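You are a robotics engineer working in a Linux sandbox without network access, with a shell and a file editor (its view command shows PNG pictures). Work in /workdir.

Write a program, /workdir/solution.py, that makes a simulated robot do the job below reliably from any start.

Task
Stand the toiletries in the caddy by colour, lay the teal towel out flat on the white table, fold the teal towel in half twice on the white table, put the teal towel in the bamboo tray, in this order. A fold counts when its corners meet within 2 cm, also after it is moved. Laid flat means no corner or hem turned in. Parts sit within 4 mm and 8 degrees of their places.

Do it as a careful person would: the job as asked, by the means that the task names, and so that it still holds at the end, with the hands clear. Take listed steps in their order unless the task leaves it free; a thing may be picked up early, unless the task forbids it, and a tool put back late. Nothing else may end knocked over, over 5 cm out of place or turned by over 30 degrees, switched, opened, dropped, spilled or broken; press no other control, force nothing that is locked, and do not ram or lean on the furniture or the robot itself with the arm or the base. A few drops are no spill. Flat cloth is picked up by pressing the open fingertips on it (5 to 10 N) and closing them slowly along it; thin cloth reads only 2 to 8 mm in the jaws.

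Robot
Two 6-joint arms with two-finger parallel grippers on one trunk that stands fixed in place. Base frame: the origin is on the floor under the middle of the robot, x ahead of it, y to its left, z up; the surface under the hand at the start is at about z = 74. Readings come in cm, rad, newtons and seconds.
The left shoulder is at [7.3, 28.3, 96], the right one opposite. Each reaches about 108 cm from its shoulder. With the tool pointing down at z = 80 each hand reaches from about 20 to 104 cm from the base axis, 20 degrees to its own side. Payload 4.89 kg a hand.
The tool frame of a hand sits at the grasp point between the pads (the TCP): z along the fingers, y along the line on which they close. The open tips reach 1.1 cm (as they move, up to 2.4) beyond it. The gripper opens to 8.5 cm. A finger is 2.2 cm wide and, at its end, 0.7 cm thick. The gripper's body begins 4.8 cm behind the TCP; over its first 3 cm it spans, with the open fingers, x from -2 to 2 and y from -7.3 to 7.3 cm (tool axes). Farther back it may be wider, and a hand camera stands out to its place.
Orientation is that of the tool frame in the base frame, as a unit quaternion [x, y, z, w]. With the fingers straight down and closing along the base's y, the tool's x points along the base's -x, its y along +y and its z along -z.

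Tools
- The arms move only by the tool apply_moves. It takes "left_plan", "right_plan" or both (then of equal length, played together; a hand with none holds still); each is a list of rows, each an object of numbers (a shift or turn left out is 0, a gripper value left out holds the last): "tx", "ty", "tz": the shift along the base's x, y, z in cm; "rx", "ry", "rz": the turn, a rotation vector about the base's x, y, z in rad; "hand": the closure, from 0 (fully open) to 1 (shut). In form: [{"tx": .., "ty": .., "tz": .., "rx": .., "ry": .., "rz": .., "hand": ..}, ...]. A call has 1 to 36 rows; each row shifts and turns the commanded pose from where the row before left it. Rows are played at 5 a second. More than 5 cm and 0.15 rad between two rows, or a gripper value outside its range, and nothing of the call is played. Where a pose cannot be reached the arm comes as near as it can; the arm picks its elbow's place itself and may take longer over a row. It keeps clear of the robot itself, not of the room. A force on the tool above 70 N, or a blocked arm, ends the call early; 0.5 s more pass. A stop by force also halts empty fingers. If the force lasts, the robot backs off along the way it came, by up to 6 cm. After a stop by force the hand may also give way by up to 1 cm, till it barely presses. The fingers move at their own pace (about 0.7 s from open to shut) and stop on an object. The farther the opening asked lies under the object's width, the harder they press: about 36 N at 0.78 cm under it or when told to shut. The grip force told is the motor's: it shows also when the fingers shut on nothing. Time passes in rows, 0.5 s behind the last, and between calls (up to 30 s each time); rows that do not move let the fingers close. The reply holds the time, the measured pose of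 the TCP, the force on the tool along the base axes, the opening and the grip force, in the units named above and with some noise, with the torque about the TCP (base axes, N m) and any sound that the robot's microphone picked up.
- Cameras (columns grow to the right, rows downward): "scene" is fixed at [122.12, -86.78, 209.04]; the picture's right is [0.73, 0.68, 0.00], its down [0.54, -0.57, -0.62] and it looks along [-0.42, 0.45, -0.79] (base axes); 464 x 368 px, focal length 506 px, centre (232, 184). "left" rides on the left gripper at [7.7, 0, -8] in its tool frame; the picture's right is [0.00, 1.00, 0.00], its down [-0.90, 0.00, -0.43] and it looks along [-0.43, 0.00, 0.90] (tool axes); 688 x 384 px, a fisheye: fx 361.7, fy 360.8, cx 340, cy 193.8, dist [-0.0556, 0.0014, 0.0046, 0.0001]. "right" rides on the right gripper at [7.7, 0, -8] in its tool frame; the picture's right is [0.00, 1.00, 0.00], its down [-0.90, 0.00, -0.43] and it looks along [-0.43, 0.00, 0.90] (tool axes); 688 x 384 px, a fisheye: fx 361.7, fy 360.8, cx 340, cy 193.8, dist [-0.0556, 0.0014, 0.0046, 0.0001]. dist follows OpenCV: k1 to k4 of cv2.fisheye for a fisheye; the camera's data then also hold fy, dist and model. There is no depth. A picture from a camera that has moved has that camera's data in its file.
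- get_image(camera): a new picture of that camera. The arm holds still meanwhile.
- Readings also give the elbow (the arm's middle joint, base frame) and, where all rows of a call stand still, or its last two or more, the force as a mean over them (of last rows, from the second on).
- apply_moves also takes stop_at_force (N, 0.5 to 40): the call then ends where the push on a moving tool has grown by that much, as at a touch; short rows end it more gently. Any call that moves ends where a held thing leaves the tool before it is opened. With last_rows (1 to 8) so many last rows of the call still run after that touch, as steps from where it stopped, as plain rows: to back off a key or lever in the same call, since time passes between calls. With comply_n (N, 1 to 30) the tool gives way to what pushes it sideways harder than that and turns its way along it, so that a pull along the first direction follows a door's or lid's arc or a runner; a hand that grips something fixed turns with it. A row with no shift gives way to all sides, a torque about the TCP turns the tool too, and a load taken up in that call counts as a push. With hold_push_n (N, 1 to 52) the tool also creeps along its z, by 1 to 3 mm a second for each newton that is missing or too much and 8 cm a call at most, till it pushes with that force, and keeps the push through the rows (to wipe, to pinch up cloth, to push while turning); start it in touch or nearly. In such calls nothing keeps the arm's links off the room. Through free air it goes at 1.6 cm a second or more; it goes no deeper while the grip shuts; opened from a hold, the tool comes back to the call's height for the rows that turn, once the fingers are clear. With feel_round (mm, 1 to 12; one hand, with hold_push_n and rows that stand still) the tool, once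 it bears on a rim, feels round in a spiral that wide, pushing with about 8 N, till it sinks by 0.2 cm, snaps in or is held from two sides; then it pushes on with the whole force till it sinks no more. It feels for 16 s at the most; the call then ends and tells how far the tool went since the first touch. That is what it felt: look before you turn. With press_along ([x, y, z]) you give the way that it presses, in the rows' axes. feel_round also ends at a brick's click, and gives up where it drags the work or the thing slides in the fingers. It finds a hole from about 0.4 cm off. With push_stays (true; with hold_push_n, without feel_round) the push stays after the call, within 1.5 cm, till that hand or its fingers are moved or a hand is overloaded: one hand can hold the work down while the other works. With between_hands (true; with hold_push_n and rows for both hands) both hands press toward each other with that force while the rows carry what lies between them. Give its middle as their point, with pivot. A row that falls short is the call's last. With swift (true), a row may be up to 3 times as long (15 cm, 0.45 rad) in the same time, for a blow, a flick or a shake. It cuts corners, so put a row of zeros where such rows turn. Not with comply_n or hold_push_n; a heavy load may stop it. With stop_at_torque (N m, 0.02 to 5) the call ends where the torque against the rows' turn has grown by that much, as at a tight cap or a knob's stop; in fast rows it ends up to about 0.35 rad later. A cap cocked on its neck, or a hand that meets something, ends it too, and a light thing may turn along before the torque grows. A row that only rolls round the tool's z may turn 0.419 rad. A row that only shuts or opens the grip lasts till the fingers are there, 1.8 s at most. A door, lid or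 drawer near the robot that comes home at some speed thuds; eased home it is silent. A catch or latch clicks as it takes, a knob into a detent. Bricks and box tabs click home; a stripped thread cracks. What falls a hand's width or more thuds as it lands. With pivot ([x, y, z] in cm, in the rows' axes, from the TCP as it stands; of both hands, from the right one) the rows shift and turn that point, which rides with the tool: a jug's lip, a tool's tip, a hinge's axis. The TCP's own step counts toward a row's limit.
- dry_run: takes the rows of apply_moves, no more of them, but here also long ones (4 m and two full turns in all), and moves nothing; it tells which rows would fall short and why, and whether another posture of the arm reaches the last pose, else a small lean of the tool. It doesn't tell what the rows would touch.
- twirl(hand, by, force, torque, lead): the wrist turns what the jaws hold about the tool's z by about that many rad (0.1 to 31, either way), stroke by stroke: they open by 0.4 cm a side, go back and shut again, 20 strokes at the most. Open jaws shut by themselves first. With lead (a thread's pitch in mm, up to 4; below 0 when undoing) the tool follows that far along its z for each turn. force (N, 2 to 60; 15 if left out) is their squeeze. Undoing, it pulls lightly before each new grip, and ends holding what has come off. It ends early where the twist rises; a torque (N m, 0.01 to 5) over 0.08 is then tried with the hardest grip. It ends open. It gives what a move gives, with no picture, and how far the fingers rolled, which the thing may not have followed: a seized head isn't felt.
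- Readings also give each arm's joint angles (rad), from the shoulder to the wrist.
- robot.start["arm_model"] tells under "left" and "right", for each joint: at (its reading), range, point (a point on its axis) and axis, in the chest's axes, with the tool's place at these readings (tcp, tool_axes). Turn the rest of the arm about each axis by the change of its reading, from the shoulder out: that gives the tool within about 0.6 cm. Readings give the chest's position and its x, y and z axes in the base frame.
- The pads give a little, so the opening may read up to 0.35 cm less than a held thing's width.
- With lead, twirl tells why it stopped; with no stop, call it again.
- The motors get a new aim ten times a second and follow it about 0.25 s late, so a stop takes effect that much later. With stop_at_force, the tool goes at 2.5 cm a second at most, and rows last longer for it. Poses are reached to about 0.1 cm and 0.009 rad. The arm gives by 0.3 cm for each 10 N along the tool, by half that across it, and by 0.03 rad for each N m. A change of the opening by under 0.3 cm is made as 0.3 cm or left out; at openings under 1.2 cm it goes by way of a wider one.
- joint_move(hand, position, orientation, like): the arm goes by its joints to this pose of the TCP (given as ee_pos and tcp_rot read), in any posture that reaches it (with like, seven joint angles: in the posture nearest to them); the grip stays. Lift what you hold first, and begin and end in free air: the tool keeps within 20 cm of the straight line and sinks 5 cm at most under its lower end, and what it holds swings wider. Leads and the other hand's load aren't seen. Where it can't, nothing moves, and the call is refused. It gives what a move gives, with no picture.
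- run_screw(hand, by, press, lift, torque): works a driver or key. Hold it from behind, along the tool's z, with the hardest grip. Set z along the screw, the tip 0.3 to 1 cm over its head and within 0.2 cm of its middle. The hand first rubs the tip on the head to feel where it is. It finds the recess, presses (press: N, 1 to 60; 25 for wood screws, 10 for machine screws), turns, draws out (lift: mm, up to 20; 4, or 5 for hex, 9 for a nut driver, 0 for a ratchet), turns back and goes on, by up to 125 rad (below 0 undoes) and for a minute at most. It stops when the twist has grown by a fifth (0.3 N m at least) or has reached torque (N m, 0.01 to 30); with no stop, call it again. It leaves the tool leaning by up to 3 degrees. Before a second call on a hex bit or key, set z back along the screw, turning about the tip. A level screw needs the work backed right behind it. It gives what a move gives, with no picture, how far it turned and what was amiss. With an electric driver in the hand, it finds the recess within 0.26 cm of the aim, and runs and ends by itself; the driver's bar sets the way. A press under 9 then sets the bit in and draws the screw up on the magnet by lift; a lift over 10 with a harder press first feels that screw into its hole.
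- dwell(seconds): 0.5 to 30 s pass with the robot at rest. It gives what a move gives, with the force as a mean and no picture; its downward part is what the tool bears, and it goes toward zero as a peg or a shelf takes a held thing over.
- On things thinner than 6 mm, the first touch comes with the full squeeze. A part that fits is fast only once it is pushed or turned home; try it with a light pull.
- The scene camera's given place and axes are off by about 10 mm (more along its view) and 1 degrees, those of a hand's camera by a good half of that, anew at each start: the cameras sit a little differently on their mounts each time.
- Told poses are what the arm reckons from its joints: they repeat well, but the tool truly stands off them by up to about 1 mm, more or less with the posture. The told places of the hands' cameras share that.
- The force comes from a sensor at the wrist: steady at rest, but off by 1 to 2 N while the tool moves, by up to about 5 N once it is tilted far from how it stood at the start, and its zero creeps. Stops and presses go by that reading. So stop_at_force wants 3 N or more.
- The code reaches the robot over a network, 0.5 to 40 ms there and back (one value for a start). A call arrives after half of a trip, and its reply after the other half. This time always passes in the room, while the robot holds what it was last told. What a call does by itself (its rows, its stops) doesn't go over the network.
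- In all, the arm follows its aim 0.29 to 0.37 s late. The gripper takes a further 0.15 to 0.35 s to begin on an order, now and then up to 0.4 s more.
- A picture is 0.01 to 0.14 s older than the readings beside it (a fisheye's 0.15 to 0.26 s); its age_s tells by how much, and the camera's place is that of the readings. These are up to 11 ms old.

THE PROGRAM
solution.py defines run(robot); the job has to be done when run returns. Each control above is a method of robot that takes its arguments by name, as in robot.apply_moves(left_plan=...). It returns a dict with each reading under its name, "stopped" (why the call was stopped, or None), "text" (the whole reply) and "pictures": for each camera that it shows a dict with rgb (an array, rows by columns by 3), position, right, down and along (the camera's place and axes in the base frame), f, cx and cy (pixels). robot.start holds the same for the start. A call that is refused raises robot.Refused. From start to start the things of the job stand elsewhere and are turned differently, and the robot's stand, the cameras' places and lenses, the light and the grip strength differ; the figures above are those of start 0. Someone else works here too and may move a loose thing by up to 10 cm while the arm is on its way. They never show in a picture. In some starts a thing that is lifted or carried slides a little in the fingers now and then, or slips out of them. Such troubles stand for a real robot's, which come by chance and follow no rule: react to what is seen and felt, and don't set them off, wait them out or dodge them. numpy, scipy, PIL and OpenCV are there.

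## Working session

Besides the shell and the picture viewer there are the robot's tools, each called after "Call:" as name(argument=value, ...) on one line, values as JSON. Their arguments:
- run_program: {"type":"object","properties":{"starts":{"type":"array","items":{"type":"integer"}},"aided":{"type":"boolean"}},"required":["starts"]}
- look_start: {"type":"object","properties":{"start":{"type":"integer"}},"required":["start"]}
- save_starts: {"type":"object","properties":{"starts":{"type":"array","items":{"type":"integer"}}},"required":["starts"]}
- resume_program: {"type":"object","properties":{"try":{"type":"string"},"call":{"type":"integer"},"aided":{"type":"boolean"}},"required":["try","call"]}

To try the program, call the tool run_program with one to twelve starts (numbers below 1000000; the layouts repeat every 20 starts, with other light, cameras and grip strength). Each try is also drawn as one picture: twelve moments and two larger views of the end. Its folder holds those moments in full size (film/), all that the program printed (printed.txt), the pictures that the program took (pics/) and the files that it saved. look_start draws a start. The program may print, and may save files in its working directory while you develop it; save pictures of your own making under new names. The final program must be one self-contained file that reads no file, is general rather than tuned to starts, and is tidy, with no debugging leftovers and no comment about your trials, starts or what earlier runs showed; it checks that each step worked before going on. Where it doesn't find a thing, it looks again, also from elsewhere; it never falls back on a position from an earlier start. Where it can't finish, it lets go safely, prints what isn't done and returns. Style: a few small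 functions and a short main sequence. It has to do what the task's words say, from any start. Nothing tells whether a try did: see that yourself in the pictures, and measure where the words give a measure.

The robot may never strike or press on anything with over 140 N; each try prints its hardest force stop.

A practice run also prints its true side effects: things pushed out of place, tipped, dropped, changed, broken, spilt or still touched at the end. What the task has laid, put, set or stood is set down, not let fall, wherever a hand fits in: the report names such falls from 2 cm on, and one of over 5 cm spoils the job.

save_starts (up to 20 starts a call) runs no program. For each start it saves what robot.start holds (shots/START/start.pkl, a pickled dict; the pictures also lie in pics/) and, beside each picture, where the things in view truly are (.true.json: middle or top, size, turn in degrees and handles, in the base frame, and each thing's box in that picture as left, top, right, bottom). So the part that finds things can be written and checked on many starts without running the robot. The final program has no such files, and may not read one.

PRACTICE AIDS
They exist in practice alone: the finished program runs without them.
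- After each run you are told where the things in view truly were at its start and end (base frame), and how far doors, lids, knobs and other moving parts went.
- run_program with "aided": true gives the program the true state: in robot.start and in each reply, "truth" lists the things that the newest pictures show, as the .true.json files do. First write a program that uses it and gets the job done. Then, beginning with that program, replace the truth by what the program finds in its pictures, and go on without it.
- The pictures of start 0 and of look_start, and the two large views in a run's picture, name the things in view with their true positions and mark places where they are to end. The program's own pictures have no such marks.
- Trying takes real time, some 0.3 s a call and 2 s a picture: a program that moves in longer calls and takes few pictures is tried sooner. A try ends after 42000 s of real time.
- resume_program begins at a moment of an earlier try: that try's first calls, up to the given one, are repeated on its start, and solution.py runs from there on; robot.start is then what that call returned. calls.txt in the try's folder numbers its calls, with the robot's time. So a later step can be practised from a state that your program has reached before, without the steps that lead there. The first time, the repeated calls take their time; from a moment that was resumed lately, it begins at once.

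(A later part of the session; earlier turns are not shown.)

```bash
cd /workdir && ls . src dev && wc -l src/*.py && cat src/a_core.py src/b_move.py
```

```text
.:
dev
pics
runs
shots
solution.py
src
start0

dev:
an5.py
base0.py
build.sh
caddies.py
cal.pkl
cam.py
core_tmp.py
data.py
dbg.py
kin.py
lib.py
m.png
m1.png
main_items.py
main_x1.py
main_x2.py
main_x3.py
main_x4.py
main_x5.py
mkres.py
mont.py
near.py
res.py
sc0.png
sc1.png
sc2.png
sc3.png
src_011
src_013
t_5.py
t_c.py
t_c2.py
t_cal.py
t_collect.py
t_d.py
t_f.py
t_i.py
t_l.py
t_m.py
t_o.py
t_p.py
t_r.py
t_s.py
t_w.py
tops.py
x0.py

src:
a_core.py
b_move.py
c_view.py
d_find.py
e_items.py
f_towel.py
g_cloth.py
  198 src/a_core.py
  168 src/b_move.py
  199 src/c_view.py
  177 src/d_find.py
  336 src/e_items.py
  107 src/f_towel.py
  212 src/g_cloth.py
 1397 total
"""Stand the toiletries in the caddy, spread the towel, fold it twice and put it in the tray.

Lengths are in cm and angles in rad, in the base frame. A hand's pose is (x, y, z, yaw, pitch, roll):
the point between the shut fingertips, the turn about the vertical, the lean about the line on which
the fingers close, and the slope of that line. The hand's camera is on the side opposite to the yaw's
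direction. A positive pitch swings the fingertips toward that side, a positive roll to the yaw's left.
"""
import contextlib
import itertools

import cv2
import numpy as np
from scipy import ndimage, optimize
from scipy.spatial.transform import Rotation

LEFT, RIGHT = "left", "right"
BOTH = (LEFT, RIGHT)
SIDE = {LEFT: 1, RIGHT: -1}
TIP = 2.4            # the shut fingertips, beyond the TCP
OPEN = 8.5
LOOK_DOWN = 0.44     # the pitch at which a hand's camera looks straight down
TABLE_Z = 74.0
CRUISE_Z = 91.0      # fingertips at this height pass over all that stands on the table
WALL_GAP = 6.5       # how far the arms may reach past the table's left edge, toward the wall
UP = np.array([0.0, 0.0, 1.0])


class Trouble(Exception):
    """A step that could not be done."""


# ---------------------------------------------------------------- geometry

def unit(angle):
    return np.stack([np.cos(angle), np.sin(angle)], -1)


def heading(v):
    v = np.asarray(v)
    return np.arctan2(v[..., 1], v[..., 0])


def wrap(angle, period=2 * np.pi):
    return (angle + period / 2) % period - period / 2


def norm(v):
    return np.linalg.norm(v, axis=-1)


def lifted(xy, z):
    """Points of the plane, put at height z."""
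    xy = np.asarray(xy, float)
    return np.concatenate([xy, np.broadcast_to(np.asarray(z, float)[..., None], xy.shape[:-1] + (1,))], -1)


def turned(xy, angle):
    c, s = np.cos(angle), np.sin(angle)
    return np.asarray(xy, float) @ np.array([[c, s], [-s, c]])


def grid(low, high, cell):
    lines = (np.arange(*line) for line in zip(low, high, np.broadcast_to(cell, 2)))
    return np.stack(np.meshgrid(*lines, indexing="ij"), -1)


def tool_axes(pose):
    """The tool's x, y and z axes as the columns of a matrix, for one pose or many."""
    pose = np.asarray(pose, float)
    yaw, pitch, roll = pose[..., 3], pose[..., 4:5], pose[..., 5:6]
    back, left = lifted(-unit(yaw), 0), lifted(unit(yaw + np.pi / 2), 0)
    down, closing = np.sin(roll) * left - np.cos(roll) * UP, np.cos(roll) * left + np.sin(roll) * UP
    return np.stack([np.cos(pitch) * back - np.sin(pitch) * down, closing, np.sin(pitch) * back + np.cos(pitch) * down], -1)


def posed(xy, z=0.0, yaw=0.0, pitch=0.0, roll=0.0):
    """One pose or many, or a change of pose, from its parts."""
    return np.stack(np.broadcast_arrays(*np.moveaxis(np.asarray(xy, float), -1, 0), z, yaw, pitch, roll), -1)


def raised(pose, by):
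    return pose + posed([0, 0], by)


def at_height(pose, z):
    pose = np.array(pose, float)
    pose[..., 2] = z
    return pose


def sampled(ways, step, turn=0.13):
    """Cut the hands' lines of poses into equally many steps, none longer than step and turn."""
    ways = np.array(ways, float)
    parts = [ways[:, :1]]
    for a, b in zip(ways.swapaxes(0, 1), ways.swapaxes(0, 1)[1:]):
        count = max(norm((b - a)[:, :3]).max() / step, norm((b - a)[:, 3:]).max() / turn)
        parts.append(np.linspace(a, b, int(np.ceil(count)) + 1, axis=1)[:, 1:])
    return np.concatenate(parts, 1)


# ---------------------------------------------------------------- the robot's shape

def hand_balls(width):
    """Balls (x, y, z, radius; tool axes, from the shut fingertips) that fill the hand."""
    half, back = width / 2, 1.3 * (width / OPEN) ** 2.5
    finger = [(x, half + 0.35, -back - z, 0.45) for x in (-0.7, 0.7) for z in (0.45, 1.6, 2.8)]
    finger += [(0, half + 0.9, -back - 4.2, 1.3), (0, half + 2.0, -back - 5.4, 1.4),
               (0, 0.3 * width + 3.2, -7.8, 1.9), (0, 0.2 * width + 3.6, -10.0, 1.9)]
    body = [(0, 0, -9.2, 2.0), (0, 0, -12.5, 3.9), (0, 0, -16.5, 4.0), (-4.5, 0, -12.3, 2.5), (8.2, 0, -11.6, 2.2)]
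    return np.array(finger + [(x, -y, z, r) for x, y, z, r in finger] + body)


def arm_shape(hand, poses, width):
    """For each pose: the balls of hand and forearm, those of upper arm and base, and the reach to spare."""
    poses = np.atleast_2d(np.asarray(poses, float))
    axes, side, upper, fore = tool_axes(poses), SIDE[hand], 42.5, 39.2
    base, z = np.array([6.0, 42.0 * side, 96.0]), axes[:, :, 2]
    wrist = poses[:, :3] - 26.6 * z
    swing = heading(wrist - base) + side * np.arcsin(np.minimum(13.4 / norm((wrist - base)[:, :2]), 1))
    ahead, across = lifted(unit(swing), 0), lifted(unit(swing + np.pi / 2), 0)
    link = np.cross(z, across)
    link /= norm(link)[:, None] + 1e-9
    knuckle = wrist - 10 * link
    out, rise = ((knuckle - base) * ahead).sum(1), knuckle[:, 2] - base[2]
    span = np.hypot(out, rise)
    slope = np.arctan2(rise, out) + np.arccos(np.clip((upper ** 2 + span ** 2 - fore ** 2) / (2 * upper * span), -1, 1))
    elbow = base + upper * (np.cos(slope)[:, None] * ahead + np.sin(slope)[:, None] * UP)
    twist = np.arctan2((np.cross(-link, axes[:, :, 0]) * -z).sum(1), (-link * axes[:, :, 0]).sum(1))
    twist = poses[:, 3] - swing + wrap(twist - poses[:, 3] + swing)
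    spare = np.min([upper + fore - 1.5 - span, span - 14, out - 6, 20 * (2.9 - np.abs(twist)),
                    20 * (0.9 - np.abs((z * across).sum(1)))], 0)
    inward = -side * across
    end = knuckle - 12.7 * inward
    own = hand_balls(width)
    moving = [(wrist + 6 * z, 4.0), (wrist, 4.4), (wrist - 2 * z, 4.4), (wrist - 5 * link, 4.0), (knuckle, 4.4),
              (knuckle - 2 * link, 4.4), (end + 6 * inward, 4.0), (end - 1.2 * inward, 4.6)]
    moving += [(end + share * (elbow + 0.7 * inward - end), 4.6) for share in (0.18, 0.36, 0.54, 0.72)]
    fixed = [(base + 13.8 * inward + share * (elbow - base), radius)
             for share, radius in ((0, 7.3), (0.2, 5.6), (0.4, 5.4), (0.6, 5.4), (0.8, 5.6), (1, 7.3))]
    fixed += [(elbow + 0.7 * inward, 6.2), (base + 0 * elbow, 7.3), (base - 10 * UP + 0 * elbow, 7.6)]
    moving, fixed = (np.stack([lifted(p, r) for p, r in balls], 1) for balls in (moving, fixed))
    placed = lifted(poses[:, None, :3] + np.einsum("nij,kj->nki", axes, own[:, :3]), own[:, 3])
    return np.concatenate([placed, moving], 1), fixed, spare


def ball_gap(a, b):
    """The least gap between two sets of balls, for each pose."""
    gaps = norm(a[:, :, None, :3] - b[:, None, :, :3]) - a[:, :, None, 3] - b[:, None, :, 3]
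    return gaps.min((1, 2))


def arms_gap(left, right, width=OPEN):
    """The gap between the two arms, for each pair of poses."""
    a, b = (np.concatenate(arm_shape(hand, poses, width)[:2], 1) for hand, poses in zip(BOTH, (left, right)))
    coarse = a[0, :, 3] > 1
    return ball_gap(a[:, coarse], b[:, coarse])


class Room:
    """The table with the wall and fence beside it, and what stands on it as posts: x, y, radius, top."""

    def __init__(self):
        self.low, self.high = np.array([20.0, -70.0]), np.array([90.0, 49.0])
        self.posts, self.items = {}, {}
        self.caddy = self.tray = None

    def post_gap(self, balls, but=()):
        gaps = np.full(balls.shape[:2], 10.0)
        for posts in (p for name, p in self.posts.items() if name not in but and len(p)):
            reach = np.ptp(posts[:, :2], axis=0) / 2 + posts[:, 2].max() + 10
            near = (np.abs(balls[..., :2] - posts[:, :2].mean(0)) < reach).all(-1)
            near &= balls[..., 2] - balls[..., 3] < posts[:, 3].max() + 5
            aside = norm(balls[near][:, None, :2] - posts[:, :2]) - posts[:, 2]
            above = balls[near][:, None, 2] - posts[:, 3]
            gap = np.hypot(np.maximum(aside, 0), np.maximum(above, 0)) + np.minimum(np.maximum(aside, above), 0)
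            gaps[near] = np.minimum(gaps[near], gap.min(1) - balls[near][:, 3])
        return gaps.min(1)

    def free_gap(self, xy):
        """How far these points of the table are from its edges and from all that stands on it."""
        cells = grid(self.low - 1, self.high + 1.1, 1.0)
        posts = np.vstack(list(self.posts.values()))
        gaps = np.minimum((norm(cells[..., None, :] - posts[:, :2]) - posts[:, 2]).min(-1),
                          np.minimum(cells - self.low, self.high - cells).min(-1))
        return ndimage.map_coordinates(gaps, np.moveaxis(xy - cells[0, 0], -1, 0), order=1, mode="nearest")

    def clearance(self, hand, poses, width=OPEN, but=()):
        """For each pose, how far the arm stays from touching anything or running out of reach."""
        moving, fixed, spare = arm_shape(hand, poses, width)
        every = np.concatenate([moving, fixed], 1)
        x, y, z, r = np.moveaxis(every, -1, 0)
        beam = np.hypot(np.maximum(x - 17, 0), np.maximum(z - 80, 0)) - r
        mast = np.hypot(x - 3, y) - 4 - r
        coarse = moving[:, moving[0, :, 3] > 1]
        gaps = [spare, self.post_gap(moving[:, :-4], but), ball_gap(coarse[:, :-6], fixed) + 1,
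                (self.high[1] + WALL_GAP - y - r).min(1), (self.high[0] - 1 - x - r).min(1),
                beam[:, :-2].min(1), mast.min(1), (coarse[..., 2] - coarse[..., 3]).min(1) - TABLE_Z]
        return np.min(gaps, 0)


# ---------------------------------------------------------------- moving the arms

def closure(width):
    return float(np.clip(1 - width / OPEN, 0, 1))


class Arms:
    """Moves the hands between poses, clear of the room, and takes their pictures."""

    def __init__(self, robot, room):
        self.robot, self.room = robot, room
        self.pose, self.mount = ({hand: np.zeros(6) for hand in BOTH} for _ in range(2))
        self.aim = {}
        self.note(robot.start, BOTH)

    def note(self, reply, hands):
        """Take the hands' poses from a reply; their aim lies deeper by what the arm gives."""
        self.reply = reply
        for hand in hands:
            tcp, axes = np.array(reply[hand + "_ee_pos"]), Rotation.from_quat(reply[hand + "_tcp_rot"]).as_matrix()
            yaw = self.pose[hand][3] + wrap(heading(axes[:, 1]) - np.pi / 2 - self.pose[hand][3])
            self.pose[hand] = np.r_[tcp + TIP * axes[:, 2], yaw, np.arctan2(axes[2, 0], -axes[2, 2]), np.arcsin(axes[2, 1])]
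            if hand in self.aim and np.abs(self.aim[hand][1] - axes).max() < 0.02:
                axes = self.aim[hand][1]
            push = self.force(hand)[2]
            self.aim[hand] = tcp - 0.03 * push * (push > 3) * UP, axes

    def force(self, hand):
        return np.array(self.reply[hand + "_force"])

    def width(self, hand):
        return self.reply[hand + "_gripper_width"]

    def rows(self, hand, path):
        rows, (tcp, axes) = [], self.aim[hand]
        for pose in path:
            new_axes = tool_axes(pose)
            new_tcp = pose[:3] - TIP * new_axes[:, 2]
            change = np.r_[new_tcp - tcp, Rotation.from_matrix(new_axes @ axes.T).as_rotvec()]
            rows.append(dict(zip(("tx", "ty", "tz", "rx", "ry", "rz"), change.tolist())))
            tcp, axes = new_tcp, new_axes
        return rows, (tcp, axes)

    def move(self, ways, step=4.2, width=None, persist=True, **options):
        """Take each hand along its line of poses, both in step. Returns why that ended early, if it did.

        With persist, the hands go on even if what they hold slips out.
        """
        hands = list(ways)
        paths = sampled([np.vstack([self.pose[hand], ways[hand]]) for hand in hands], step)[:, 1:]
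        while paths.size:
            plans, count = {}, min(paths.shape[1], 36)
            for hand, path in zip(hands, paths[:, :count]):
                plans[hand + "_plan"], self.aim[hand] = self.rows(hand, path)
                self.pose[hand] = path[-1]
                if width is not None:
                    plans[hand + "_plan"][0]["hand"] = closure(width)
            self.note(self.robot.apply_moves(**plans, **options), hands)
            now, stopped = np.array([self.pose[hand] for hand in hands])[:, None], self.reply["stopped"]
            apart = norm((paths[:, :count] - now) * [1, 1, 1, 10, 10, 10]).max(0)
            if stopped and persist and "left the tool" in stopped:
                count = apart.argmin()
            elif stopped or apart[-1] > 2.5:
                return stopped or "the arm fell short"
            paths = paths[:, count:]
            if paths.size:
                paths = sampled(np.concatenate([now, paths], 1), step * 1.01)[:, 1:]
        return None

    def grip(self, hands, widths, slide=(0, 0), **options):
        """Step the fingers through these openings, one to a row, sliding by so much for each cm they part."""
        shifts = np.outer(np.diff(widths, prepend=widths[0]), slide).tolist()
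        rows = [{"hand": closure(width), "tx": x, "ty": y} for width, (x, y) in zip(widths, shifts)]
        self.note(self.robot.apply_moves(**{hand + "_plan": rows for hand in hands}, **options), hands)

    def clearance(self, ways, width=OPEN, others=None, ends=0):
        """The least gap on the ways of one hand or both: to each other and, but for so many legs at the ends, to the room."""
        both = {**(others or self.pose), **dict(zip(ways, sampled(list(ways.values()), 4.0, 0.25)))}
        paths = sampled([way[ends:len(way) - ends] for way in ways.values()], 4.0, 0.25)
        paths = paths[:, min(ends, paths.shape[1] - 1):]
        return min(arms_gap(both[LEFT], both[RIGHT], width).min() - 0.5,
                   *(self.room.clearance(hand, path, width).min() for hand, path in zip(ways, paths)))

    def reaches(self, ways):
        """Whether the robot itself finds that it can follow these ways."""
        paths = sampled([np.vstack([self.pose[hand], way]) for hand, way in ways.items()], 15, 0.8)[:, 1:37]
        plans = {hand + "_plan": self.rows(hand, path)[0] for hand, path in zip(ways, paths)}
        with contextlib.suppress(self.robot.Refused):
            text = self.robot.dry_run(**plans)["text"]  #D
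            if "fall short" in text: log("   dry", round(self.clearance(ways, 3, ends=1), 1), text[:200])  #D
            return "fall short" not in text  #D
            return "fall short" not in self.robot.dry_run(**plans)["text"]
        return False

    def routes(self, goals, floor):
        """Ways to the goals, up to floor, over and down: the straight one, then ever wider detours.

        Where both hands go, one may wait for the other, or get out from under it before it rises.
        """
        chance = np.random.default_rng(0)
        for detour in np.linspace(0, 1, 250) ** 0.3:
            ways = {}
            for hand, goal in goals.items():
                first, last = (at_height(pose, max(pose[2], floor)) for pose in (self.pose[hand], goal))
                if len(goals) > 1 and detour * chance.random() > 0.4:
                    first = self.pose[hand]
                via = first + np.clip(np.c_[[1, 2]] / 3 + detour * chance.normal(0, 0.5), 0, 1) * (last - first)
                hub = chance.normal([50, 24 * SIDE[hand], first[2]], 10)
                via[:, :3] += detour * chance.random() * (hub - via[:, :3])
                via[:, 2] = np.maximum(via[:, 2], min(first[2], last[2]))
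                ways[hand] = np.vstack([self.pose[hand], first, via, last, goal])
            yield ways

    def part(self, width):
        """Shift both hands a little, level, to where the arms have more room."""
        steps = np.r_[7 * unit(np.arange(8) * np.pi / 4), [[0, 0]]]
        options = [{hand: self.pose[hand] + posed([0.3 * step, step]) for hand, step in zip(BOTH, pair)}
                   for pair in itertools.product(steps, repeat=2)]
        options.sort(key=lambda ways: -self.clearance(ways, width))
        if ways := next(filter(self.reaches, options[:6]), None):
            self.move(ways, step=2.0)

    def travel(self, goals, floor=CRUISE_Z, width=None, step=4.2):
        """Take hands to their goals by the first way that is well clear, or else by the clearest."""
        shape = max(width or 0, *(self.width(hand) for hand in goals))
        if len(goals) > 1 and arms_gap(self.pose[LEFT], self.pose[RIGHT], shape)[0] < 1.5:
            self.part(shape)
        straight, narrow = next(self.routes(goals, floor)), []
        at_start, at_goal = (self.clearance({hand: straight[hand][part] for hand in goals}, shape, ends=1) - 0.2
                             for part in ([0, 1, 1], [-2, -2, -1]))
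        for ways in self.routes(goals, floor):
            gap = self.clearance(ways, shape, ends=1)
            if gap > min(max(at_start, 0.3), max(at_goal, -1), 2) and self.reaches(ways):
                break
            narrow += [(-gap, ways)] if gap > -0.5 else []
        else:
            ways = next((ways for _, ways in sorted(narrow, key=lambda way: way[0])[:4] if self.reaches(ways)), None)
        stopped = self.move(ways, step, width) if ways else "there is no clear way for the hands"
        if stopped:
            raise Trouble(stopped)

    def look(self, camera, wait=0.6):
        """A picture, taken once the arms have come to rest."""
        self.reply = self.robot.dwell(seconds=wait)
        picture = self.robot.get_image(camera=camera)["pictures"][camera]
        return View(picture, self.mount.get(camera))

    def inspect(self, hand, point, distance, yaw=0.0, pitch=LOOK_DOWN, floor=CRUISE_Z - 4):
        """A picture of this point, from the clear pose that is most like the one asked for."""
        changes = sorted(itertools.product(np.arange(-3, 3.1, 0.25), (0, -0.2, 0.2, -0.4, 0.4, -0.6), (0, 4, 8)),
                         key=lambda change: np.abs(change) @ [1, 3, 0.15])
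        poses = np.array([view_pose(point, distance + more, yaw + turn, pitch + lean) for turn, lean, more in changes])
        clear = (self.room.clearance(hand, poses) > 1.5) & (poses[:, 2] > floor)
        clear &= arms_gap(*(poses if h == hand else self.pose[h] for h in BOTH)) > 4
        for pose in poses[clear][:20:4]:
            with contextlib.suppress(Trouble):
                self.travel({hand: pose}, floor)
                break
        return self.look(hand)


def view_pose(point, distance, yaw, pitch=LOOK_DOWN):
    """The pose from which a hand's camera has this point a little above the middle of its picture."""
    axes = tool_axes(posed([0, 0], 0, yaw, pitch))
    camera = point - distance * axes @ [-0.33, 0, 0.944]
    return np.r_[camera - axes @ [7.7, 0, -8 - TIP], yaw, pitch, 0]
```

```bash
cd /workdir && cat src/g_cloth.py dev/main_x5.py dev/build.sh dev/dbg.py
```

```text
# ---------------------------------------------------------------- holding cloth

PINCH = 4.6          # the opening with which the fingertips are set on the cloth
LOW = TABLE_Z + 0.9  # fingertips that hold cloth just off the table
HOVER = TABLE_Z + 9
ARMS_APART = 0.5


def way_gaps(arms, hand, ways, width):
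    """The least clearance along each of many ways."""
    return arms.room.clearance(hand, ways.reshape(-1, 6), width).reshape(ways.shape[:2]).min(1)


def variants(xy, heights, yaw):
    """Ways that take the fingertips through these heights, with the hand turned by half turns and leaning."""
    return np.array([posed(xy, heights, wrap(yaw, np.pi) + flip * np.pi, pitch)
                     for flip in (0, 1, -1) for pitch in (0, 0.15, -0.15, 0.3, -0.3)])


def assign(arms, grips, width, choices=BOTH):
    """All clear ways to give each grip, an array of ways to choose from, a hand and one of them; best first."""
    found = []
    for hands in itertools.permutations(choices, len(grips)):
        short = []
        for hand, ways in zip(hands, grips):
            gaps = np.minimum(way_gaps(arms, hand, ways, width), 2.0)
            costs = 4 * np.abs(ways[:, 0, 4]) + 0.15 * np.abs(ways[:, :, 3]).max(1)
            costs += 0.004 * norm(ways[:, :, :2] - [20, 42 * SIDE[hand]]).max(1)
            short.append([(gaps[k], costs[k], ways[k]) for k in np.argsort(costs) if gaps[k] > 0.3])
        for choice in itertools.product(*short):
            gaps, costs, ways = zip(*choice)
            ways = dict(zip(hands, ways))
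            gap = min(*gaps, arms_gap(*(ways.get(hand, ASIDE[hand]) for hand in BOTH), width).min() - ARMS_APART)
            found += [(sum(costs) - gap, ways)] if gap > 0.3 else []
    return [ways for _, ways in sorted(found, key=lambda entry: entry[0])]


def pinch(arms, cloth, poses, opening=PINCH, force=7, leeway=25):
    """Press the open fingertips on the cloth and close them slowly along it, if it still lies as it was seen.

    Returns whether all of these hands then hold it.
    """
    hands = list(poses)
    arms.travel({hand: at_height(poses[hand], HOVER) if hand in poses else ASIDE[hand] for hand in BOTH},
                floor=HOVER + 3, width=opening)
    drifts = [cloth.drift(table_view(arms, hand), poses[hand][:2]) for hand in hands]
    log("   drift", [(d[0].round(1).tolist(), round(d[1])) for d in drifts])  #D
    if max(miss for _, miss in drifts) > leeway:
        return False
    for hand, (shift, _) in zip(hands, drifts):
        pose = poses[hand] + posed(shift)
        arms.move({hand: [at_height(pose, HOVER - 2)]})
        arms.move({hand: [at_height(pose, TABLE_Z + 0.7)]}, step=0.5, stop_at_force=4)
    closing = [opening] * 3 + list(np.linspace(opening, 0, int(2 * opening) + 1)) + [0]
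    arms.grip(hands, closing, hold_push_n=force, press_along=[0, 0, -1])
    log("   pinch", [(hand, round(arms.pose[hand][2], 1), arms.width(hand)) for hand in hands])  #D
    if not arms.reply["stopped"]:
        arms.move({hand: [raised(arms.pose[hand], 1.5)] for hand in hands}, step=0.8)
        if holds_cloth(arms, hands):
            return True
    release(arms, hands, opening, (0, 0))
    return False


def holds_cloth(arms, hands):
    return all(0.12 < arms.width(hand) < 3 for hand in hands)


def release(arms, hands, opening=PINCH, smooth=None):
    """Open and rise. To smooth the pinched fold out, the fingertips bear on it as they part and slide this way."""
    widths = list(np.linspace(1.2, opening + 0.6, int(opening) + 2))
    if smooth is not None:
        arms.grip(hands, [0] * 4 + widths, smooth, hold_push_n=3, press_along=[0, 0, -1])
    arms.grip(hands, widths if smooth is None else widths[-1:])
    arms.move({hand: [raised(arms.pose[hand], up) for up in (1, 3, 9)] for hand in hands}, step=2.0)


def stretch(arms, most=2.5):
    """Draw the hands apart till the cloth between them is taut."""
    apart = posed(unit(heading(arms.pose[LEFT] - arms.pose[RIGHT])))
    span = norm((arms.pose[LEFT] - arms.pose[RIGHT])[:2])  #D
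    arms.move({hand: [arms.pose[hand] + most * SIDE[hand] * apart] for hand in BOTH}, step=0.12, stop_at_force=4)
    log("   stretch", span, norm((arms.pose[LEFT] - arms.pose[RIGHT])[:2]), (arms.force(RIGHT) - arms.force(LEFT)) @ apart[:3] / 2)  #D


# ---------------------------------------------------------------- laying the towel out

def free_stretches(room, hang, breadth):
    """Rows of start, direction, extra pull and merit, for drawing hanging cloth out over the table."""
    starts = grid(room.low + 3, room.high, 2.5).reshape(-1, 2)
    starts = starts[(room.free_gap(starts) > 4) & (starts[:, 0] < 85) & (np.abs(starts[:, 1]) < 40)]
    angles, found = np.arange(-np.pi, np.pi, np.pi / 12), []
    for extra in (10, 5, 1):
        swept = grid([-1, -0.5], [hang + extra + 4.1, 0.51], np.array([(hang + extra + 5) / 10, 1 / 8]))
        swept = np.array([turned(swept.reshape(-1, 2) * [1, breadth], angle) for angle in angles])
        gaps = room.free_gap(starts[:, None, None] + swept).min(2)
        i, j = np.nonzero(gaps > 1)
        middles = starts[i] + (extra + hang / 2) * unit(angles[j])
        merit = np.minimum(gaps[i, j], 4) + 0.1 * extra - 0.08 * norm(middles - [56, -3])
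        found.append(np.c_[starts[i], angles[j], np.full(len(i), extra), merit])
    return np.vstack(found)


def drawing_ways(poses, options, hang, heights, roll):
    """Ways, by option and hand, that lift the cloth, bring it over the start, turning as one, and draw it out.

    The fingertips' heights are those after the lift, over the start, and at the end. With roll, they trail.
    """
    going, drawing, rolling = np.array([[0, 1 / 3, 2 / 3, 1, 1, 1], [0, 0, 0, 0, 0.5, 1], [0, 1 / 3, 2 / 3, 1, 1, 0.7]])
    here, starts, turns = poses[:, :2].mean(0), options[:, None, :2], going * options[:, 5:]
    pulls = (hang + options[:, 3:4]) * unit(options[:, 2])
    middles = here + going[:, None] * (starts - here) + drawing[:, None] * pulls[:, None]
    z = np.interp(going + drawing, [0, 1, 2], heights)
    ways = [posed(middles + norm(pose[:2] - here) * unit(heading(pose[:2] - here) + turns), z, pose[3] + turns, pose[4],
                  roll * rolling * np.sin(pose[3] + options[:, 5:] - options[:, 2:3])) for pose in poses]
    return np.stack(ways, 1)


def plan_drawing(arms, poses, options, facing, period, roll, hang, heights):
    """The ways for the best of these stretches that the hands can follow from their poses, or None.

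    Without turning, the hands would have to draw toward facing, give or take period.
    """
    room, hands, leaning = arms.room, list(poses), np.array([0, 0.2, 0.4, 0.6, 0.3, 0]) * (not roll)
    turns = wrap(options[:, 2] - facing, period)
    options = np.c_[options, turns][np.argsort(0.5 * np.abs(turns) - options[:, 4])][:4000]
    best = -np.inf, None
    for first in range(0, len(options), 100):
        ways = drawing_ways(np.array(list(poses.values())), options[first:first + 100], hang, heights, roll)
        under = np.linspace(ways[:, 0, 1:3, :2], ways[:, -1, 1:3, :2], 5, axis=1).reshape(len(ways), 10, 2)
        clear = room.post_gap(lifted(lifted(under, TABLE_Z + 7), 3)) > 1
        for k, hand in enumerate(hands):
            leans = np.array([ways[:, k] + posed([0, 0], pitch=sense * leaning) for sense in (0, 1, -1)])
            gaps = np.minimum(way_gaps(arms, hand, leans.reshape(-1, 6, 6), 1).reshape(3, -1), [[2], [1.9], [1.9]])
            ways[:, k] = leans[gaps.argmax(0), np.arange(len(ways))]
            clear &= gaps.max(0) > 1
        for way in ways[clear][:8]:
            gap = arms.clearance(dict(zip(hands, way)), 1, ASIDE)
            best = max(best, (gap - first / 500, dict(zip(hands, way))), key=lambda plan: plan[0]) if gap > 0.3 else best
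            if best[0] > 0.9 - first / 250:
                return best[1]
    return best[1]


def holds_to_try(cloth, let_go_at, tries):
    """Where to take the towel up next, best first: the corners, the length that will hang, and its breadth.

    Best is a straight edge as long as one of the towel's own, by both of its ends. Failing that, the two
    ends of a diagonal, or else a single tip: from either, the towel falls open further.
    """
    found = []
    doubt = {k: 3 * max(cloth.angles[k] - 1.75, 0) + 1.5 * max(1.3 - cloth.angles[k], 0)
             + 1.5 * (norm(let_go_at - cloth.outline[k]) < 7).any() for k in cloth.corners}
    for a, b in itertools.permutations(cloth.corners, 2):
        length, bulge = norm(cloth.outline[a] - cloth.outline[b]), cloth.bulge(a, b)
        for edge, other in (TOWEL, TOWEL[::-1]):
            if -3.5 < length - edge < 1.5 and bulge < 3 and cloth.area > 380:
                found.append((10 - doubt[a] - doubt[b] - bulge - 0.6 * abs(length - edge), (a, b), other - 3, edge))
        if a < b and length > norm(TOWEL) - 5 and tries % 4 != 3:
            found.append((4.5 - 0.5 * (doubt[a] + doubt[b]) - 0.3 * abs(length - norm(TOWEL)), (a, b), 24, length))
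    for k in cloth.corners:
        far = norm(let_go_at - cloth.outline[k]).min() if len(let_go_at) else norm(cloth.outline[k] - cloth.middle)
        found.append((0.03 * far - 1 - 0.5 * abs(cloth.angles[k] - 1.5), (k,), norm(TOWEL) - 3, 18))
    log("   holds", [(round(float(f[0]), 1), [cloth.outline[k].round(0).tolist() for k in f[1]]) for f in sorted(found, reverse=True)[:4]])  #D
    return [hold[1:] for hold in sorted(found, reverse=True)]


def plan_lay(arms, points, yaw, opening, drawing, choices=BOTH):
    """The poses that pinch the cloth at these points and the ways on from there by plan_drawing; or None."""
    grips = [variants(xy, (LOW, HOVER, drawing[-1][0]), yaw) for xy in points]
    for ways in assign(arms, grips, opening, choices)[:4]:
        poses = {hand: way[0] for hand, way in ways.items()}
        ways = plan_drawing(arms, poses, *drawing)
        log("   plan", np.round(points, 1).tolist(), ways and {h: np.r_[poses[h][3:], w[[3, 5]].ravel()].round(1).tolist() for h, w in ways.items()}, ways and round(arms.clearance(ways, 1, ASIDE), 1))  #D
        if ways:
            return poses, ways
    return None


def lay(arms, cloth, poses, ways, opening, force=7, smooth=0.6, leeway=25):
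    """Pinch the cloth, lift it till it hangs, draw it out and let go. Returns whether it was held throughout."""
    hands = list(ways)
    if not pinch(arms, cloth, poses, opening, force, leeway):
        return False
    stopped = arms.move({hand: ways[hand][:4] for hand in hands}, step=2.5)
    if len(hands) == 2 and holds_cloth(arms, hands):
        stretch(arms)
    arms.robot.dwell(seconds=1.5)
    DEBUG(arms, "   hangs", hands)  #D
    stopped = arms.move({hand: ways[hand][4:] + posed((arms.pose[hand] - ways[hand][3])[:2]) for hand in hands}, step=2.0) or stopped
    held = holds_cloth(arms, hands)
    log("   widths", [arms.width(hand) for hand in hands], stopped)  #D
    DEBUG(arms, "   down", hands)  #D
    way = ways[hands[0]]
    release(arms, hands, opening, None if smooth is None else smooth * unit(heading(way[5] - way[3])))
    return held


def spread(arms, cloth, let_go_at, tries):
    """Take the towel up and draw it out over the table once. Returns where the hands let go of it."""
    for corners, hang, breadth in holds_to_try(cloth, let_go_at, tries):
        points = [cloth.outline[k] + (1.9 + max(1.5 - cloth.angles[k], 0)) * cloth.inward[k] for k in corners]
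        yaw = heading(points[1] - points[0] if len(points) == 2 else cloth.inward[corners[0]])
        facing, period = yaw - np.pi / 2 * (len(points) - 1), 2 * np.pi if breadth in TOWEL else np.pi
        plan = plan_lay(arms, points, yaw, PINCH, (free_stretches(arms.room, hang, breadth), facing, period, 0, hang,
                                                   (LOW + 12, LOW + hang + 1.5, LOW)))
        if plan:
            lay(arms, cloth, *plan, PINCH, leeway=25 if cloth.area > 450 else 50)
            return np.array([arms.pose[hand][:2] for hand in plan[0]])
    raise Trouble("there is no way to take the towel up")
import json
def which():
    c = _S['T']['caddy']['centre']
    return int(np.argmin([norm(np.subtract(c[:2], p)) for p in _CADDIES]))
_X = {'on': False, 'u': 0.0, 'v': 1, 'order': [0, 1, 2, 3], 'id': '', 'par': {}}
def rec(tag, **more):
    t = _S['T']['teal towel']; C = towel_truth()[_X['order']]
    R = np.c_[turned(C[:, :2] - C[0, :2], -_X['u']) * [1, _X['v']], C[:, 2] - 74]
    log(tag, R.round(1).tolist(), t['lies_open'], t['top_z'], more or '')
    with open('rec.jsonl', 'a') as f: print(json.dumps(dict(id=_X['id'], call=_S['n'], tag=tag.strip(), R=R.round(2).tolist(), C=C.tolist(), u=float(_X['u']), open=t['lies_open'], top=t['top_z'], par=_X['par'], **more), default=lambda x: np.asarray(x).tolist()), file=f)
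def DEBUG(arms, tag, hands):
    if _X['on']:
        arms.look(hands[0], 0.5); arms.robot.get_image(camera='scene'); rec(_X['on'] + tag.strip(), w=[arms.width(h) for h in hands])
def box(cloth):
    r = cloth.rectangle()
    if r is None: r = cv2.boxPoints(cv2.minAreaRect(cloth.outline.astype(np.float32))).astype(float)
    return r
def frame_of(corners, length):
    k = min(range(2), key=lambda k: abs(sides(corners)[[k, k + 2]].mean() - length))
    a, b, c, d = np.roll(corners, -k, 0)
    return (a + d) / 2, (b + c) / 2, (a + b) / 2, (c + d) / 2
def sweep(arms, hands, u, opening, z, length, roll=0.0):
    arms.grip(hands, np.linspace(1.2, opening, int(opening) + 1))
    plans = {}; u3 = lifted(u, 0); z = z - 1.3 * (opening / OPEN) ** 2.5
    for hand in hands:
        p = arms.pose[hand]; z1 = z + (opening / 2 + 0.35) * np.sin(roll)
        path = sampled([[np.r_[p[:3], 0], np.r_[p[:2], z1, roll], np.r_[p[:2] + length * u, z1, roll]]], 0.9)[0][1:]
        path = np.vstack([path, np.linspace(path[-1], np.r_[path[-1, :2], z + 9, 0], 6)[1:]])
        rows, (tcp, axes) = [], arms.aim[hand]
        for q in path:
            A = Rotation.from_rotvec(q[3] * np.cross(-UP, u3)).as_matrix() @ tool_axes(p); T = q[:3] - TIP * A[:, 2]
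            rows.append(dict(zip(("tx", "ty", "tz", "rx", "ry", "rz"), np.r_[T - tcp, Rotation.from_matrix(A @ axes.T).as_rotvec()].tolist()))); tcp, axes = T, A
        plans[hand + '_plan'] = rows; arms.aim[hand] = tcp, axes
    n = max(map(len, plans.values()))
    for rows in plans.values(): rows += [{'tx': 0.0}] * (n - len(rows))
    arms.note(arms.robot.apply_moves(**plans), hands)
def fold_b(arms, cloth, length, P):
    opening = 4.6
    p, q, m, n = frame_of(box(cloth), length); e = unit(heading(n - m)); u = unit(heading(q - p))
    points = [m + 1.8 * e, n - 1.8 * e]
    hang = norm(q - p) / 2 - opening / 2 + 0.5; z = LOW + hang + 2
    options = free_stretches(arms.room, hang + 3, norm(n - m)); options[:, 3] = np.minimum(options[:, 3], 3); options[:, 4] -= 0.1 * norm(options[:, :2] - (m + n) / 2)
    plan = plan_lay(arms, points, heading(u) + np.pi / 2, opening, (options, heading(u), np.pi, hang, (z, z, LOW + 0.5)))
    if not plan: return None
    poses, ways = plan; hands = list(ways); w = ways[hands[0]]; d = unit(heading(w[5] - w[3])); d0 = turned(d, w[0, 3] - w[3, 3])
    poses = {h: poses[h] - np.r_[P['shift'] * d0, 0, 0, 0] for h in hands}
    if 'teal towel' in _S['T']:
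        C = towel_truth()[:, :2] - (m + n) / 2; _X['order'] = sorted(range(4), key=lambda k: (C[k] @ e > 0, C[k] @ d0 < 0)); _X['u'] = heading(-d); _X['v'] = 1
    if not pinch(arms, cloth, poses, opening): return False
    arms.move({h: ways[h][:4] for h in hands}, step=2.5)
    if holds_cloth(arms, hands): stretch(arms)
    arms.robot.dwell(seconds=1.5)
    arms.move({h: ways[h][4:] + np.r_[(arms.pose[h] - ways[h][3])[:2], 0, 0, 0] for h in hands}, step=2.0)
    held = holds_cloth(arms, hands); DEBUG(arms, 'down', hands)
    if P['sq1']: sweep(arms, hands, d, 3.0, P['sq1'], 1.5 + 2.3 + 2)
    else: release(arms, hands, opening)
    return held and d
def hem_corners(cloth, closed):
    two = sorted(box(cloth), key=lambda c: c @ closed)[:2]; out = []
    for c in two:
        k = min(cloth.corners, key=lambda k: norm(cloth.outline[k] - c)); out.append(cloth.outline[k] - 0.25 * cloth.inward[k] if norm(cloth.outline[k] - c) < 2.5 else c)
    return out
def run_in(room, across):
    way = room.tray[2] + np.pi / 2 * across
    return way + np.pi * (unit(way) @ (room.tray[:2] - (room.low + room.high) / 2) < 0)
def fold_a(arms, cloth, closed, two, P):
    inset, opening = P['grip2']; plans = []; reach = inset + opening / 2 + 0.3; hem = hem_corners(cloth, closed); room = arms.room
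    for a, b in (hem, hem[::-1]):
        u = unit(heading(b - a)); n = turned(u, np.pi / 2); n *= np.sign(n @ closed); grips = []
        for lat in ((1.8, 17.5) if two else (P['lat'],)):
            p, q = a + inset * u + lat * n, b - reach * u + lat * n
            s = np.array([0, 0.03, 0.25, 0.45, 0.55, 0.75, 0.9, 1])
            z = LOW + 1.3 * s + 0.9 * np.minimum(s, 1 - s) * norm(q - p) + 1.5 * (s > 0) * (s < 0.4)
            grips.append(variants(lifted(p + s[:, None] * (q - p), z), heading(n)))
        goal = room.tray[:2] - (22 if two else 31) * unit(run_in(room, two))
        plans += [(sum(abs(w[0, 4]) for w in ways.values()) + 0.1 * u @ unit(heading(goal - b)), ways, u, n, b) for ways in assign(arms, grips, opening)[:1]]
    if not plans: return None
    _, ways, u, n, b = min(plans, key=lambda p: p[0]); hands = list(ways)
    if 'teal towel' in _S['T']:
        o = _X['order']; C = towel_truth()[:, :2]
        if norm(C[o[0]] - b) > norm(C[o[2]] - b): o = o[2:] + o[:2]
        _X.update(order=[o[0], o[1], o[3], o[2]], u=heading(u), v=-np.sign(turned(u, np.pi / 2) @ n)); rec('2before', hem=np.array(hem), b=b)
    if not pinch(arms, cloth, {h: ways[h][0] for h in hands}, opening, 8, 40): return False
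    DEBUG(arms, 'pinched', hands)
    arms.move({h: ways[h][2:5] for h in hands}, step=2.5)
    arms.move({h: ways[h][5:] for h in hands}, step=1.5); DEBUG(arms, 'down', hands)
    sweep(arms, hands, u, P['open2'], P['z2'], P['open2'] / 2 + reach + 1.5, P['roll'] * (not two)); DEBUG(arms, 'swept', hands)
    spot = b - 1.3 * u + 1.3 * n
    for ways in assign(arms, [variants([[*spot, LOW], [*spot, HOVER]], heading(u))], 0)[:1]:
        (h, w), = ways.items(); arms.travel({k: w[1] if k == h else ASIDE[k] for k in BOTH}, floor=HOVER + 3, width=0)
        arms.move({h: [raised(w[0], 4.5)]}); arms.move({h: [w[0]]}, step=0.5, stop_at_force=8); arms.move({h: [w[1]]}, step=2)
    return -u
def drag(arms, cloth, closed, across, P):
    room = arms.room; style, inset, opening = P['grip3']
    tray = find_tray(room, [arms.inspect(RIGHT, lifted(room.tray[:2], TABLE_Z), 40)]); room.tray = room.tray if tray is None else tray
    c = box(cloth); k = max(range(4), key=lambda k: unit(heading(c[k - 1] + c[k] - c[k - 2] - c[k - 3])) @ closed)
    front, back = (c[k - 1] + c[k]) / 2, (c[k - 2] + c[k - 3]) / 2; h0 = heading(front - back); length = norm(front - back); arm = 0.7 * length - inset
    h2 = run_in(room, across); half = TRAY_SIZE[across] / 2
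    t0 = front - 0.7 * length * unit(h0); t1 = room.tray[:2] - (half + 3 + 0.7 * length) * unit(h2)
    h1 = h0 + wrap(heading(t1 - t0) - h0) * (norm(t1 - t0) > 3); h2 = h1 + wrap(h2 - h1); goal = room.tray[:2] + (length / 2 - inset) * unit(h2)
    z = P['z3']; pts = [[*(t0 + arm * unit(h0)), LOW + 1, h0]] + [[*(t0 + arm * unit(a)), z, a] for a in np.linspace(h0, h1, 9)] + [[*(t1 + arm * unit(a)), z, a] for a in np.linspace(h1, h2, 9)]
    over = max(z, 81)
    pts += [[*(t1 + (arm + 1) * unit(h2)), over, h2], [*(goal - 4 * unit(h2)), over, h2], [*goal, 77.5, h2]]; pts = np.array(pts)
    best = None
    for flip in (0, 1, -1, 2, -2):
        way = lifted(pts + [0, 0, 0, flip * np.pi + np.pi / 2 * (style == 'long')], 0); gap = min(arms.clearance({RIGHT: way}, 2, ASIDE), 2) - 0.01 * np.abs(way[:, 3]).max()
        if best is None or gap > best[0]: best = gap, way
    gap, way = best; log('   dragplan', round(gap, 1), way[[0, 9, 18, -1]].round(1).tolist())
    if gap < 0.3: return None
    _X['u'] = h0 + np.pi
    if 'teal towel' in _S['T']: rec('3before', turns=[h1 - h0, h2 - h1])
    if not pinch(arms, cloth, {RIGHT: way[0]}, opening, 9, 70): return False
    DEBUG(arms, 'pinched', [RIGHT]); arms.move({RIGHT: way[1:19]}, step=2.0); _X['u'] = h2 + np.pi; DEBUG(arms, 'runin', [RIGHT])
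    arms.move({RIGHT: way[19:]}, step=1.5); DEBUG(arms, 'in', [RIGHT])
    release(arms, [RIGHT], opening, (0, 0) if P['smooth3'] else None)
    return unit(h2)
def params(i):
    pick = lambda j, opts: opts[np.random.default_rng(j).permutation(36)[i % 36] % len(opts)]
    return dict(X=pick(0, (0, 0, 1)), shift=0.6, sq1=pick(1, (0, 75.4, 75.8)), grip2=pick(2, ((3.4, 5.4), (2.9, 4.4))), lat=pick(3, (3.5, 6.5)), open2=pick(4, (2.5, 5.5)), z2=pick(5, (76.0, 76.5)), roll=pick(6, (0, 0.35)),
                grip3=pick(7, (('lat', 2, 4.6), ('lat', 2, 6.5), ('lat', 4, 6), ('long', 2.2, 5))), z3=pick(8, (78, 78, 84)), smooth3=pick(9, (0, 1)))
def cycle(arms, i):
    let_go_at = np.zeros((0, 2)); P = params(i); _X.update(on=False, id=i, par=P); log('PAR', i, P)
    for tries in range(9):
        cloth = see_towel(arms); r = cloth.rectangle(); log('SEEN', _S['T']['teal towel']['lies_open'], None if r is None else sides(r))
        if r is not None and (np.sort(sides(r)) > np.repeat(TOWEL, 2) - 1.0 - 0.8 * (tries > 3)).all(): break
        let_go_at = spread(arms, cloth, let_go_at, tries)
    else: return
    u = None
    for f, z in ((1, 74.7), (2, 75.2), (3, 75.7)):
        _X['on'] = str(f)
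        for _ in range(2):
            v = fold_b(arms, cloth, TOWEL[P['X']], P) if f == 1 else (fold_a if f == 2 else drag)(arms, cloth, u, P['X'], P)
            cloth = see_towel(arms, z); rec(f'{f}done' if v is not False and v is not None else f'{f}failed', area=round(cloth.area), box=sides(box(cloth)).round(1))
            if v is not False: break
        if v is None or v is False: return
        u = v
def run(robot):
    arms = Arms(robot, Room()); room = arms.room
    survey(arms); n = which()
    try: stand_toiletries(arms)
    except Trouble as e: log('TROUBLE', e)
    room.posts.pop("towel", None)
    for k in range(3):
        try: cycle(arms, n % 12 + 12 * k)
        except Trouble as e: log('TROUBLE', e); release(arms, BOTH)
#!/bin/sh
# usage: build.sh [extra files]  -> solution.py ; also dev/lib.py (sources only)
cd /workdir; cat src/*.py > dev/lib.py; cat src/*.py "$@" > solution.py


# ---- dev only
import time as _time, traceback as _tb
np.set_printoptions(precision=2, suppress=True, linewidth=220)
_NAMES = {'teal': 'shampoo miniature', 'orange': 'shower gel miniature', 'purple': 'lotion miniature', 'yellow': 'after-sun miniature', 'pink': 'wrapped soap'}
_S = {'T': {}, 't': 0, 'n': 0, 't0': _time.time(), 'pic': 0}
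class _Spy:
    def __init__(s, r):
        s._r = r; s.start = r.start; s.Refused = r.Refused; s._note(r.start)
    def _note(s, rep):
        if isinstance(rep, dict):
            _S['t'] = rep.get('time', _S['t'])
            for t in rep.get('truth') or []: _S['T'].setdefault(t['name'], {}).update(t)
    def __getattr__(s, k):
        f = getattr(s._r, k)
        def g(*a, **kw):
            rep = f(*a, **kw); _S['n'] += 1; s._note(rep)
            if k == 'apply_moves' and rep.get('stopped') and 'stop_at_force' not in kw: log('!! stopped', rep['stopped'])
            return rep
        return g
def log(*a):
    with open('log.txt', 'a') as f: print(f"{_S['n']}/{_S['t']:.0f}", *[(np.round(x, 2) if isinstance(x, float) else [int(v) for v in x] if isinstance(x, list) and x and isinstance(x[0], np.integer) else x) for x in a], file=f)
def caddy_error(c):
    t = _S['T'].get('caddy')
    return t and np.r_[c[:2] - t['centre'][:2], np.degrees(wrap(c[2] - np.radians(t['yaw'])))]
def item_error(it):
    t = _S['T'].get(_NAMES[it.name])
    return t and (str(np.round(it.middle() - t['centre'], 2)) + (f" tilt{t['tilt']}" if t['tilt'] else ''))
def truth_offset(name):
    t, c = _S['T'].get(_NAMES[name]), _S['T'].get('caddy')
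    return t and c and (np.r_[turned(np.subtract(t['centre'][:2], c['centre'][:2]), -np.radians(c['yaw'])) - [PLACES[name], 0], t['foot_top_z'][0] - 74], t['tilt'], (t['yaw'] - c['yaw']) % 180 if name == 'pink' else '')
def towel_truth():
    t = _S['T'].get('teal towel')
    return t and np.array(t['own_corners'])
_run = run
def run(robot):
    try: _run(_Spy(robot))
    except Exception: log(_tb.format_exc()); print('EXC', _tb.format_exc()[-300:])
    log('wall', round(_time.time() - _S['t0']))
```

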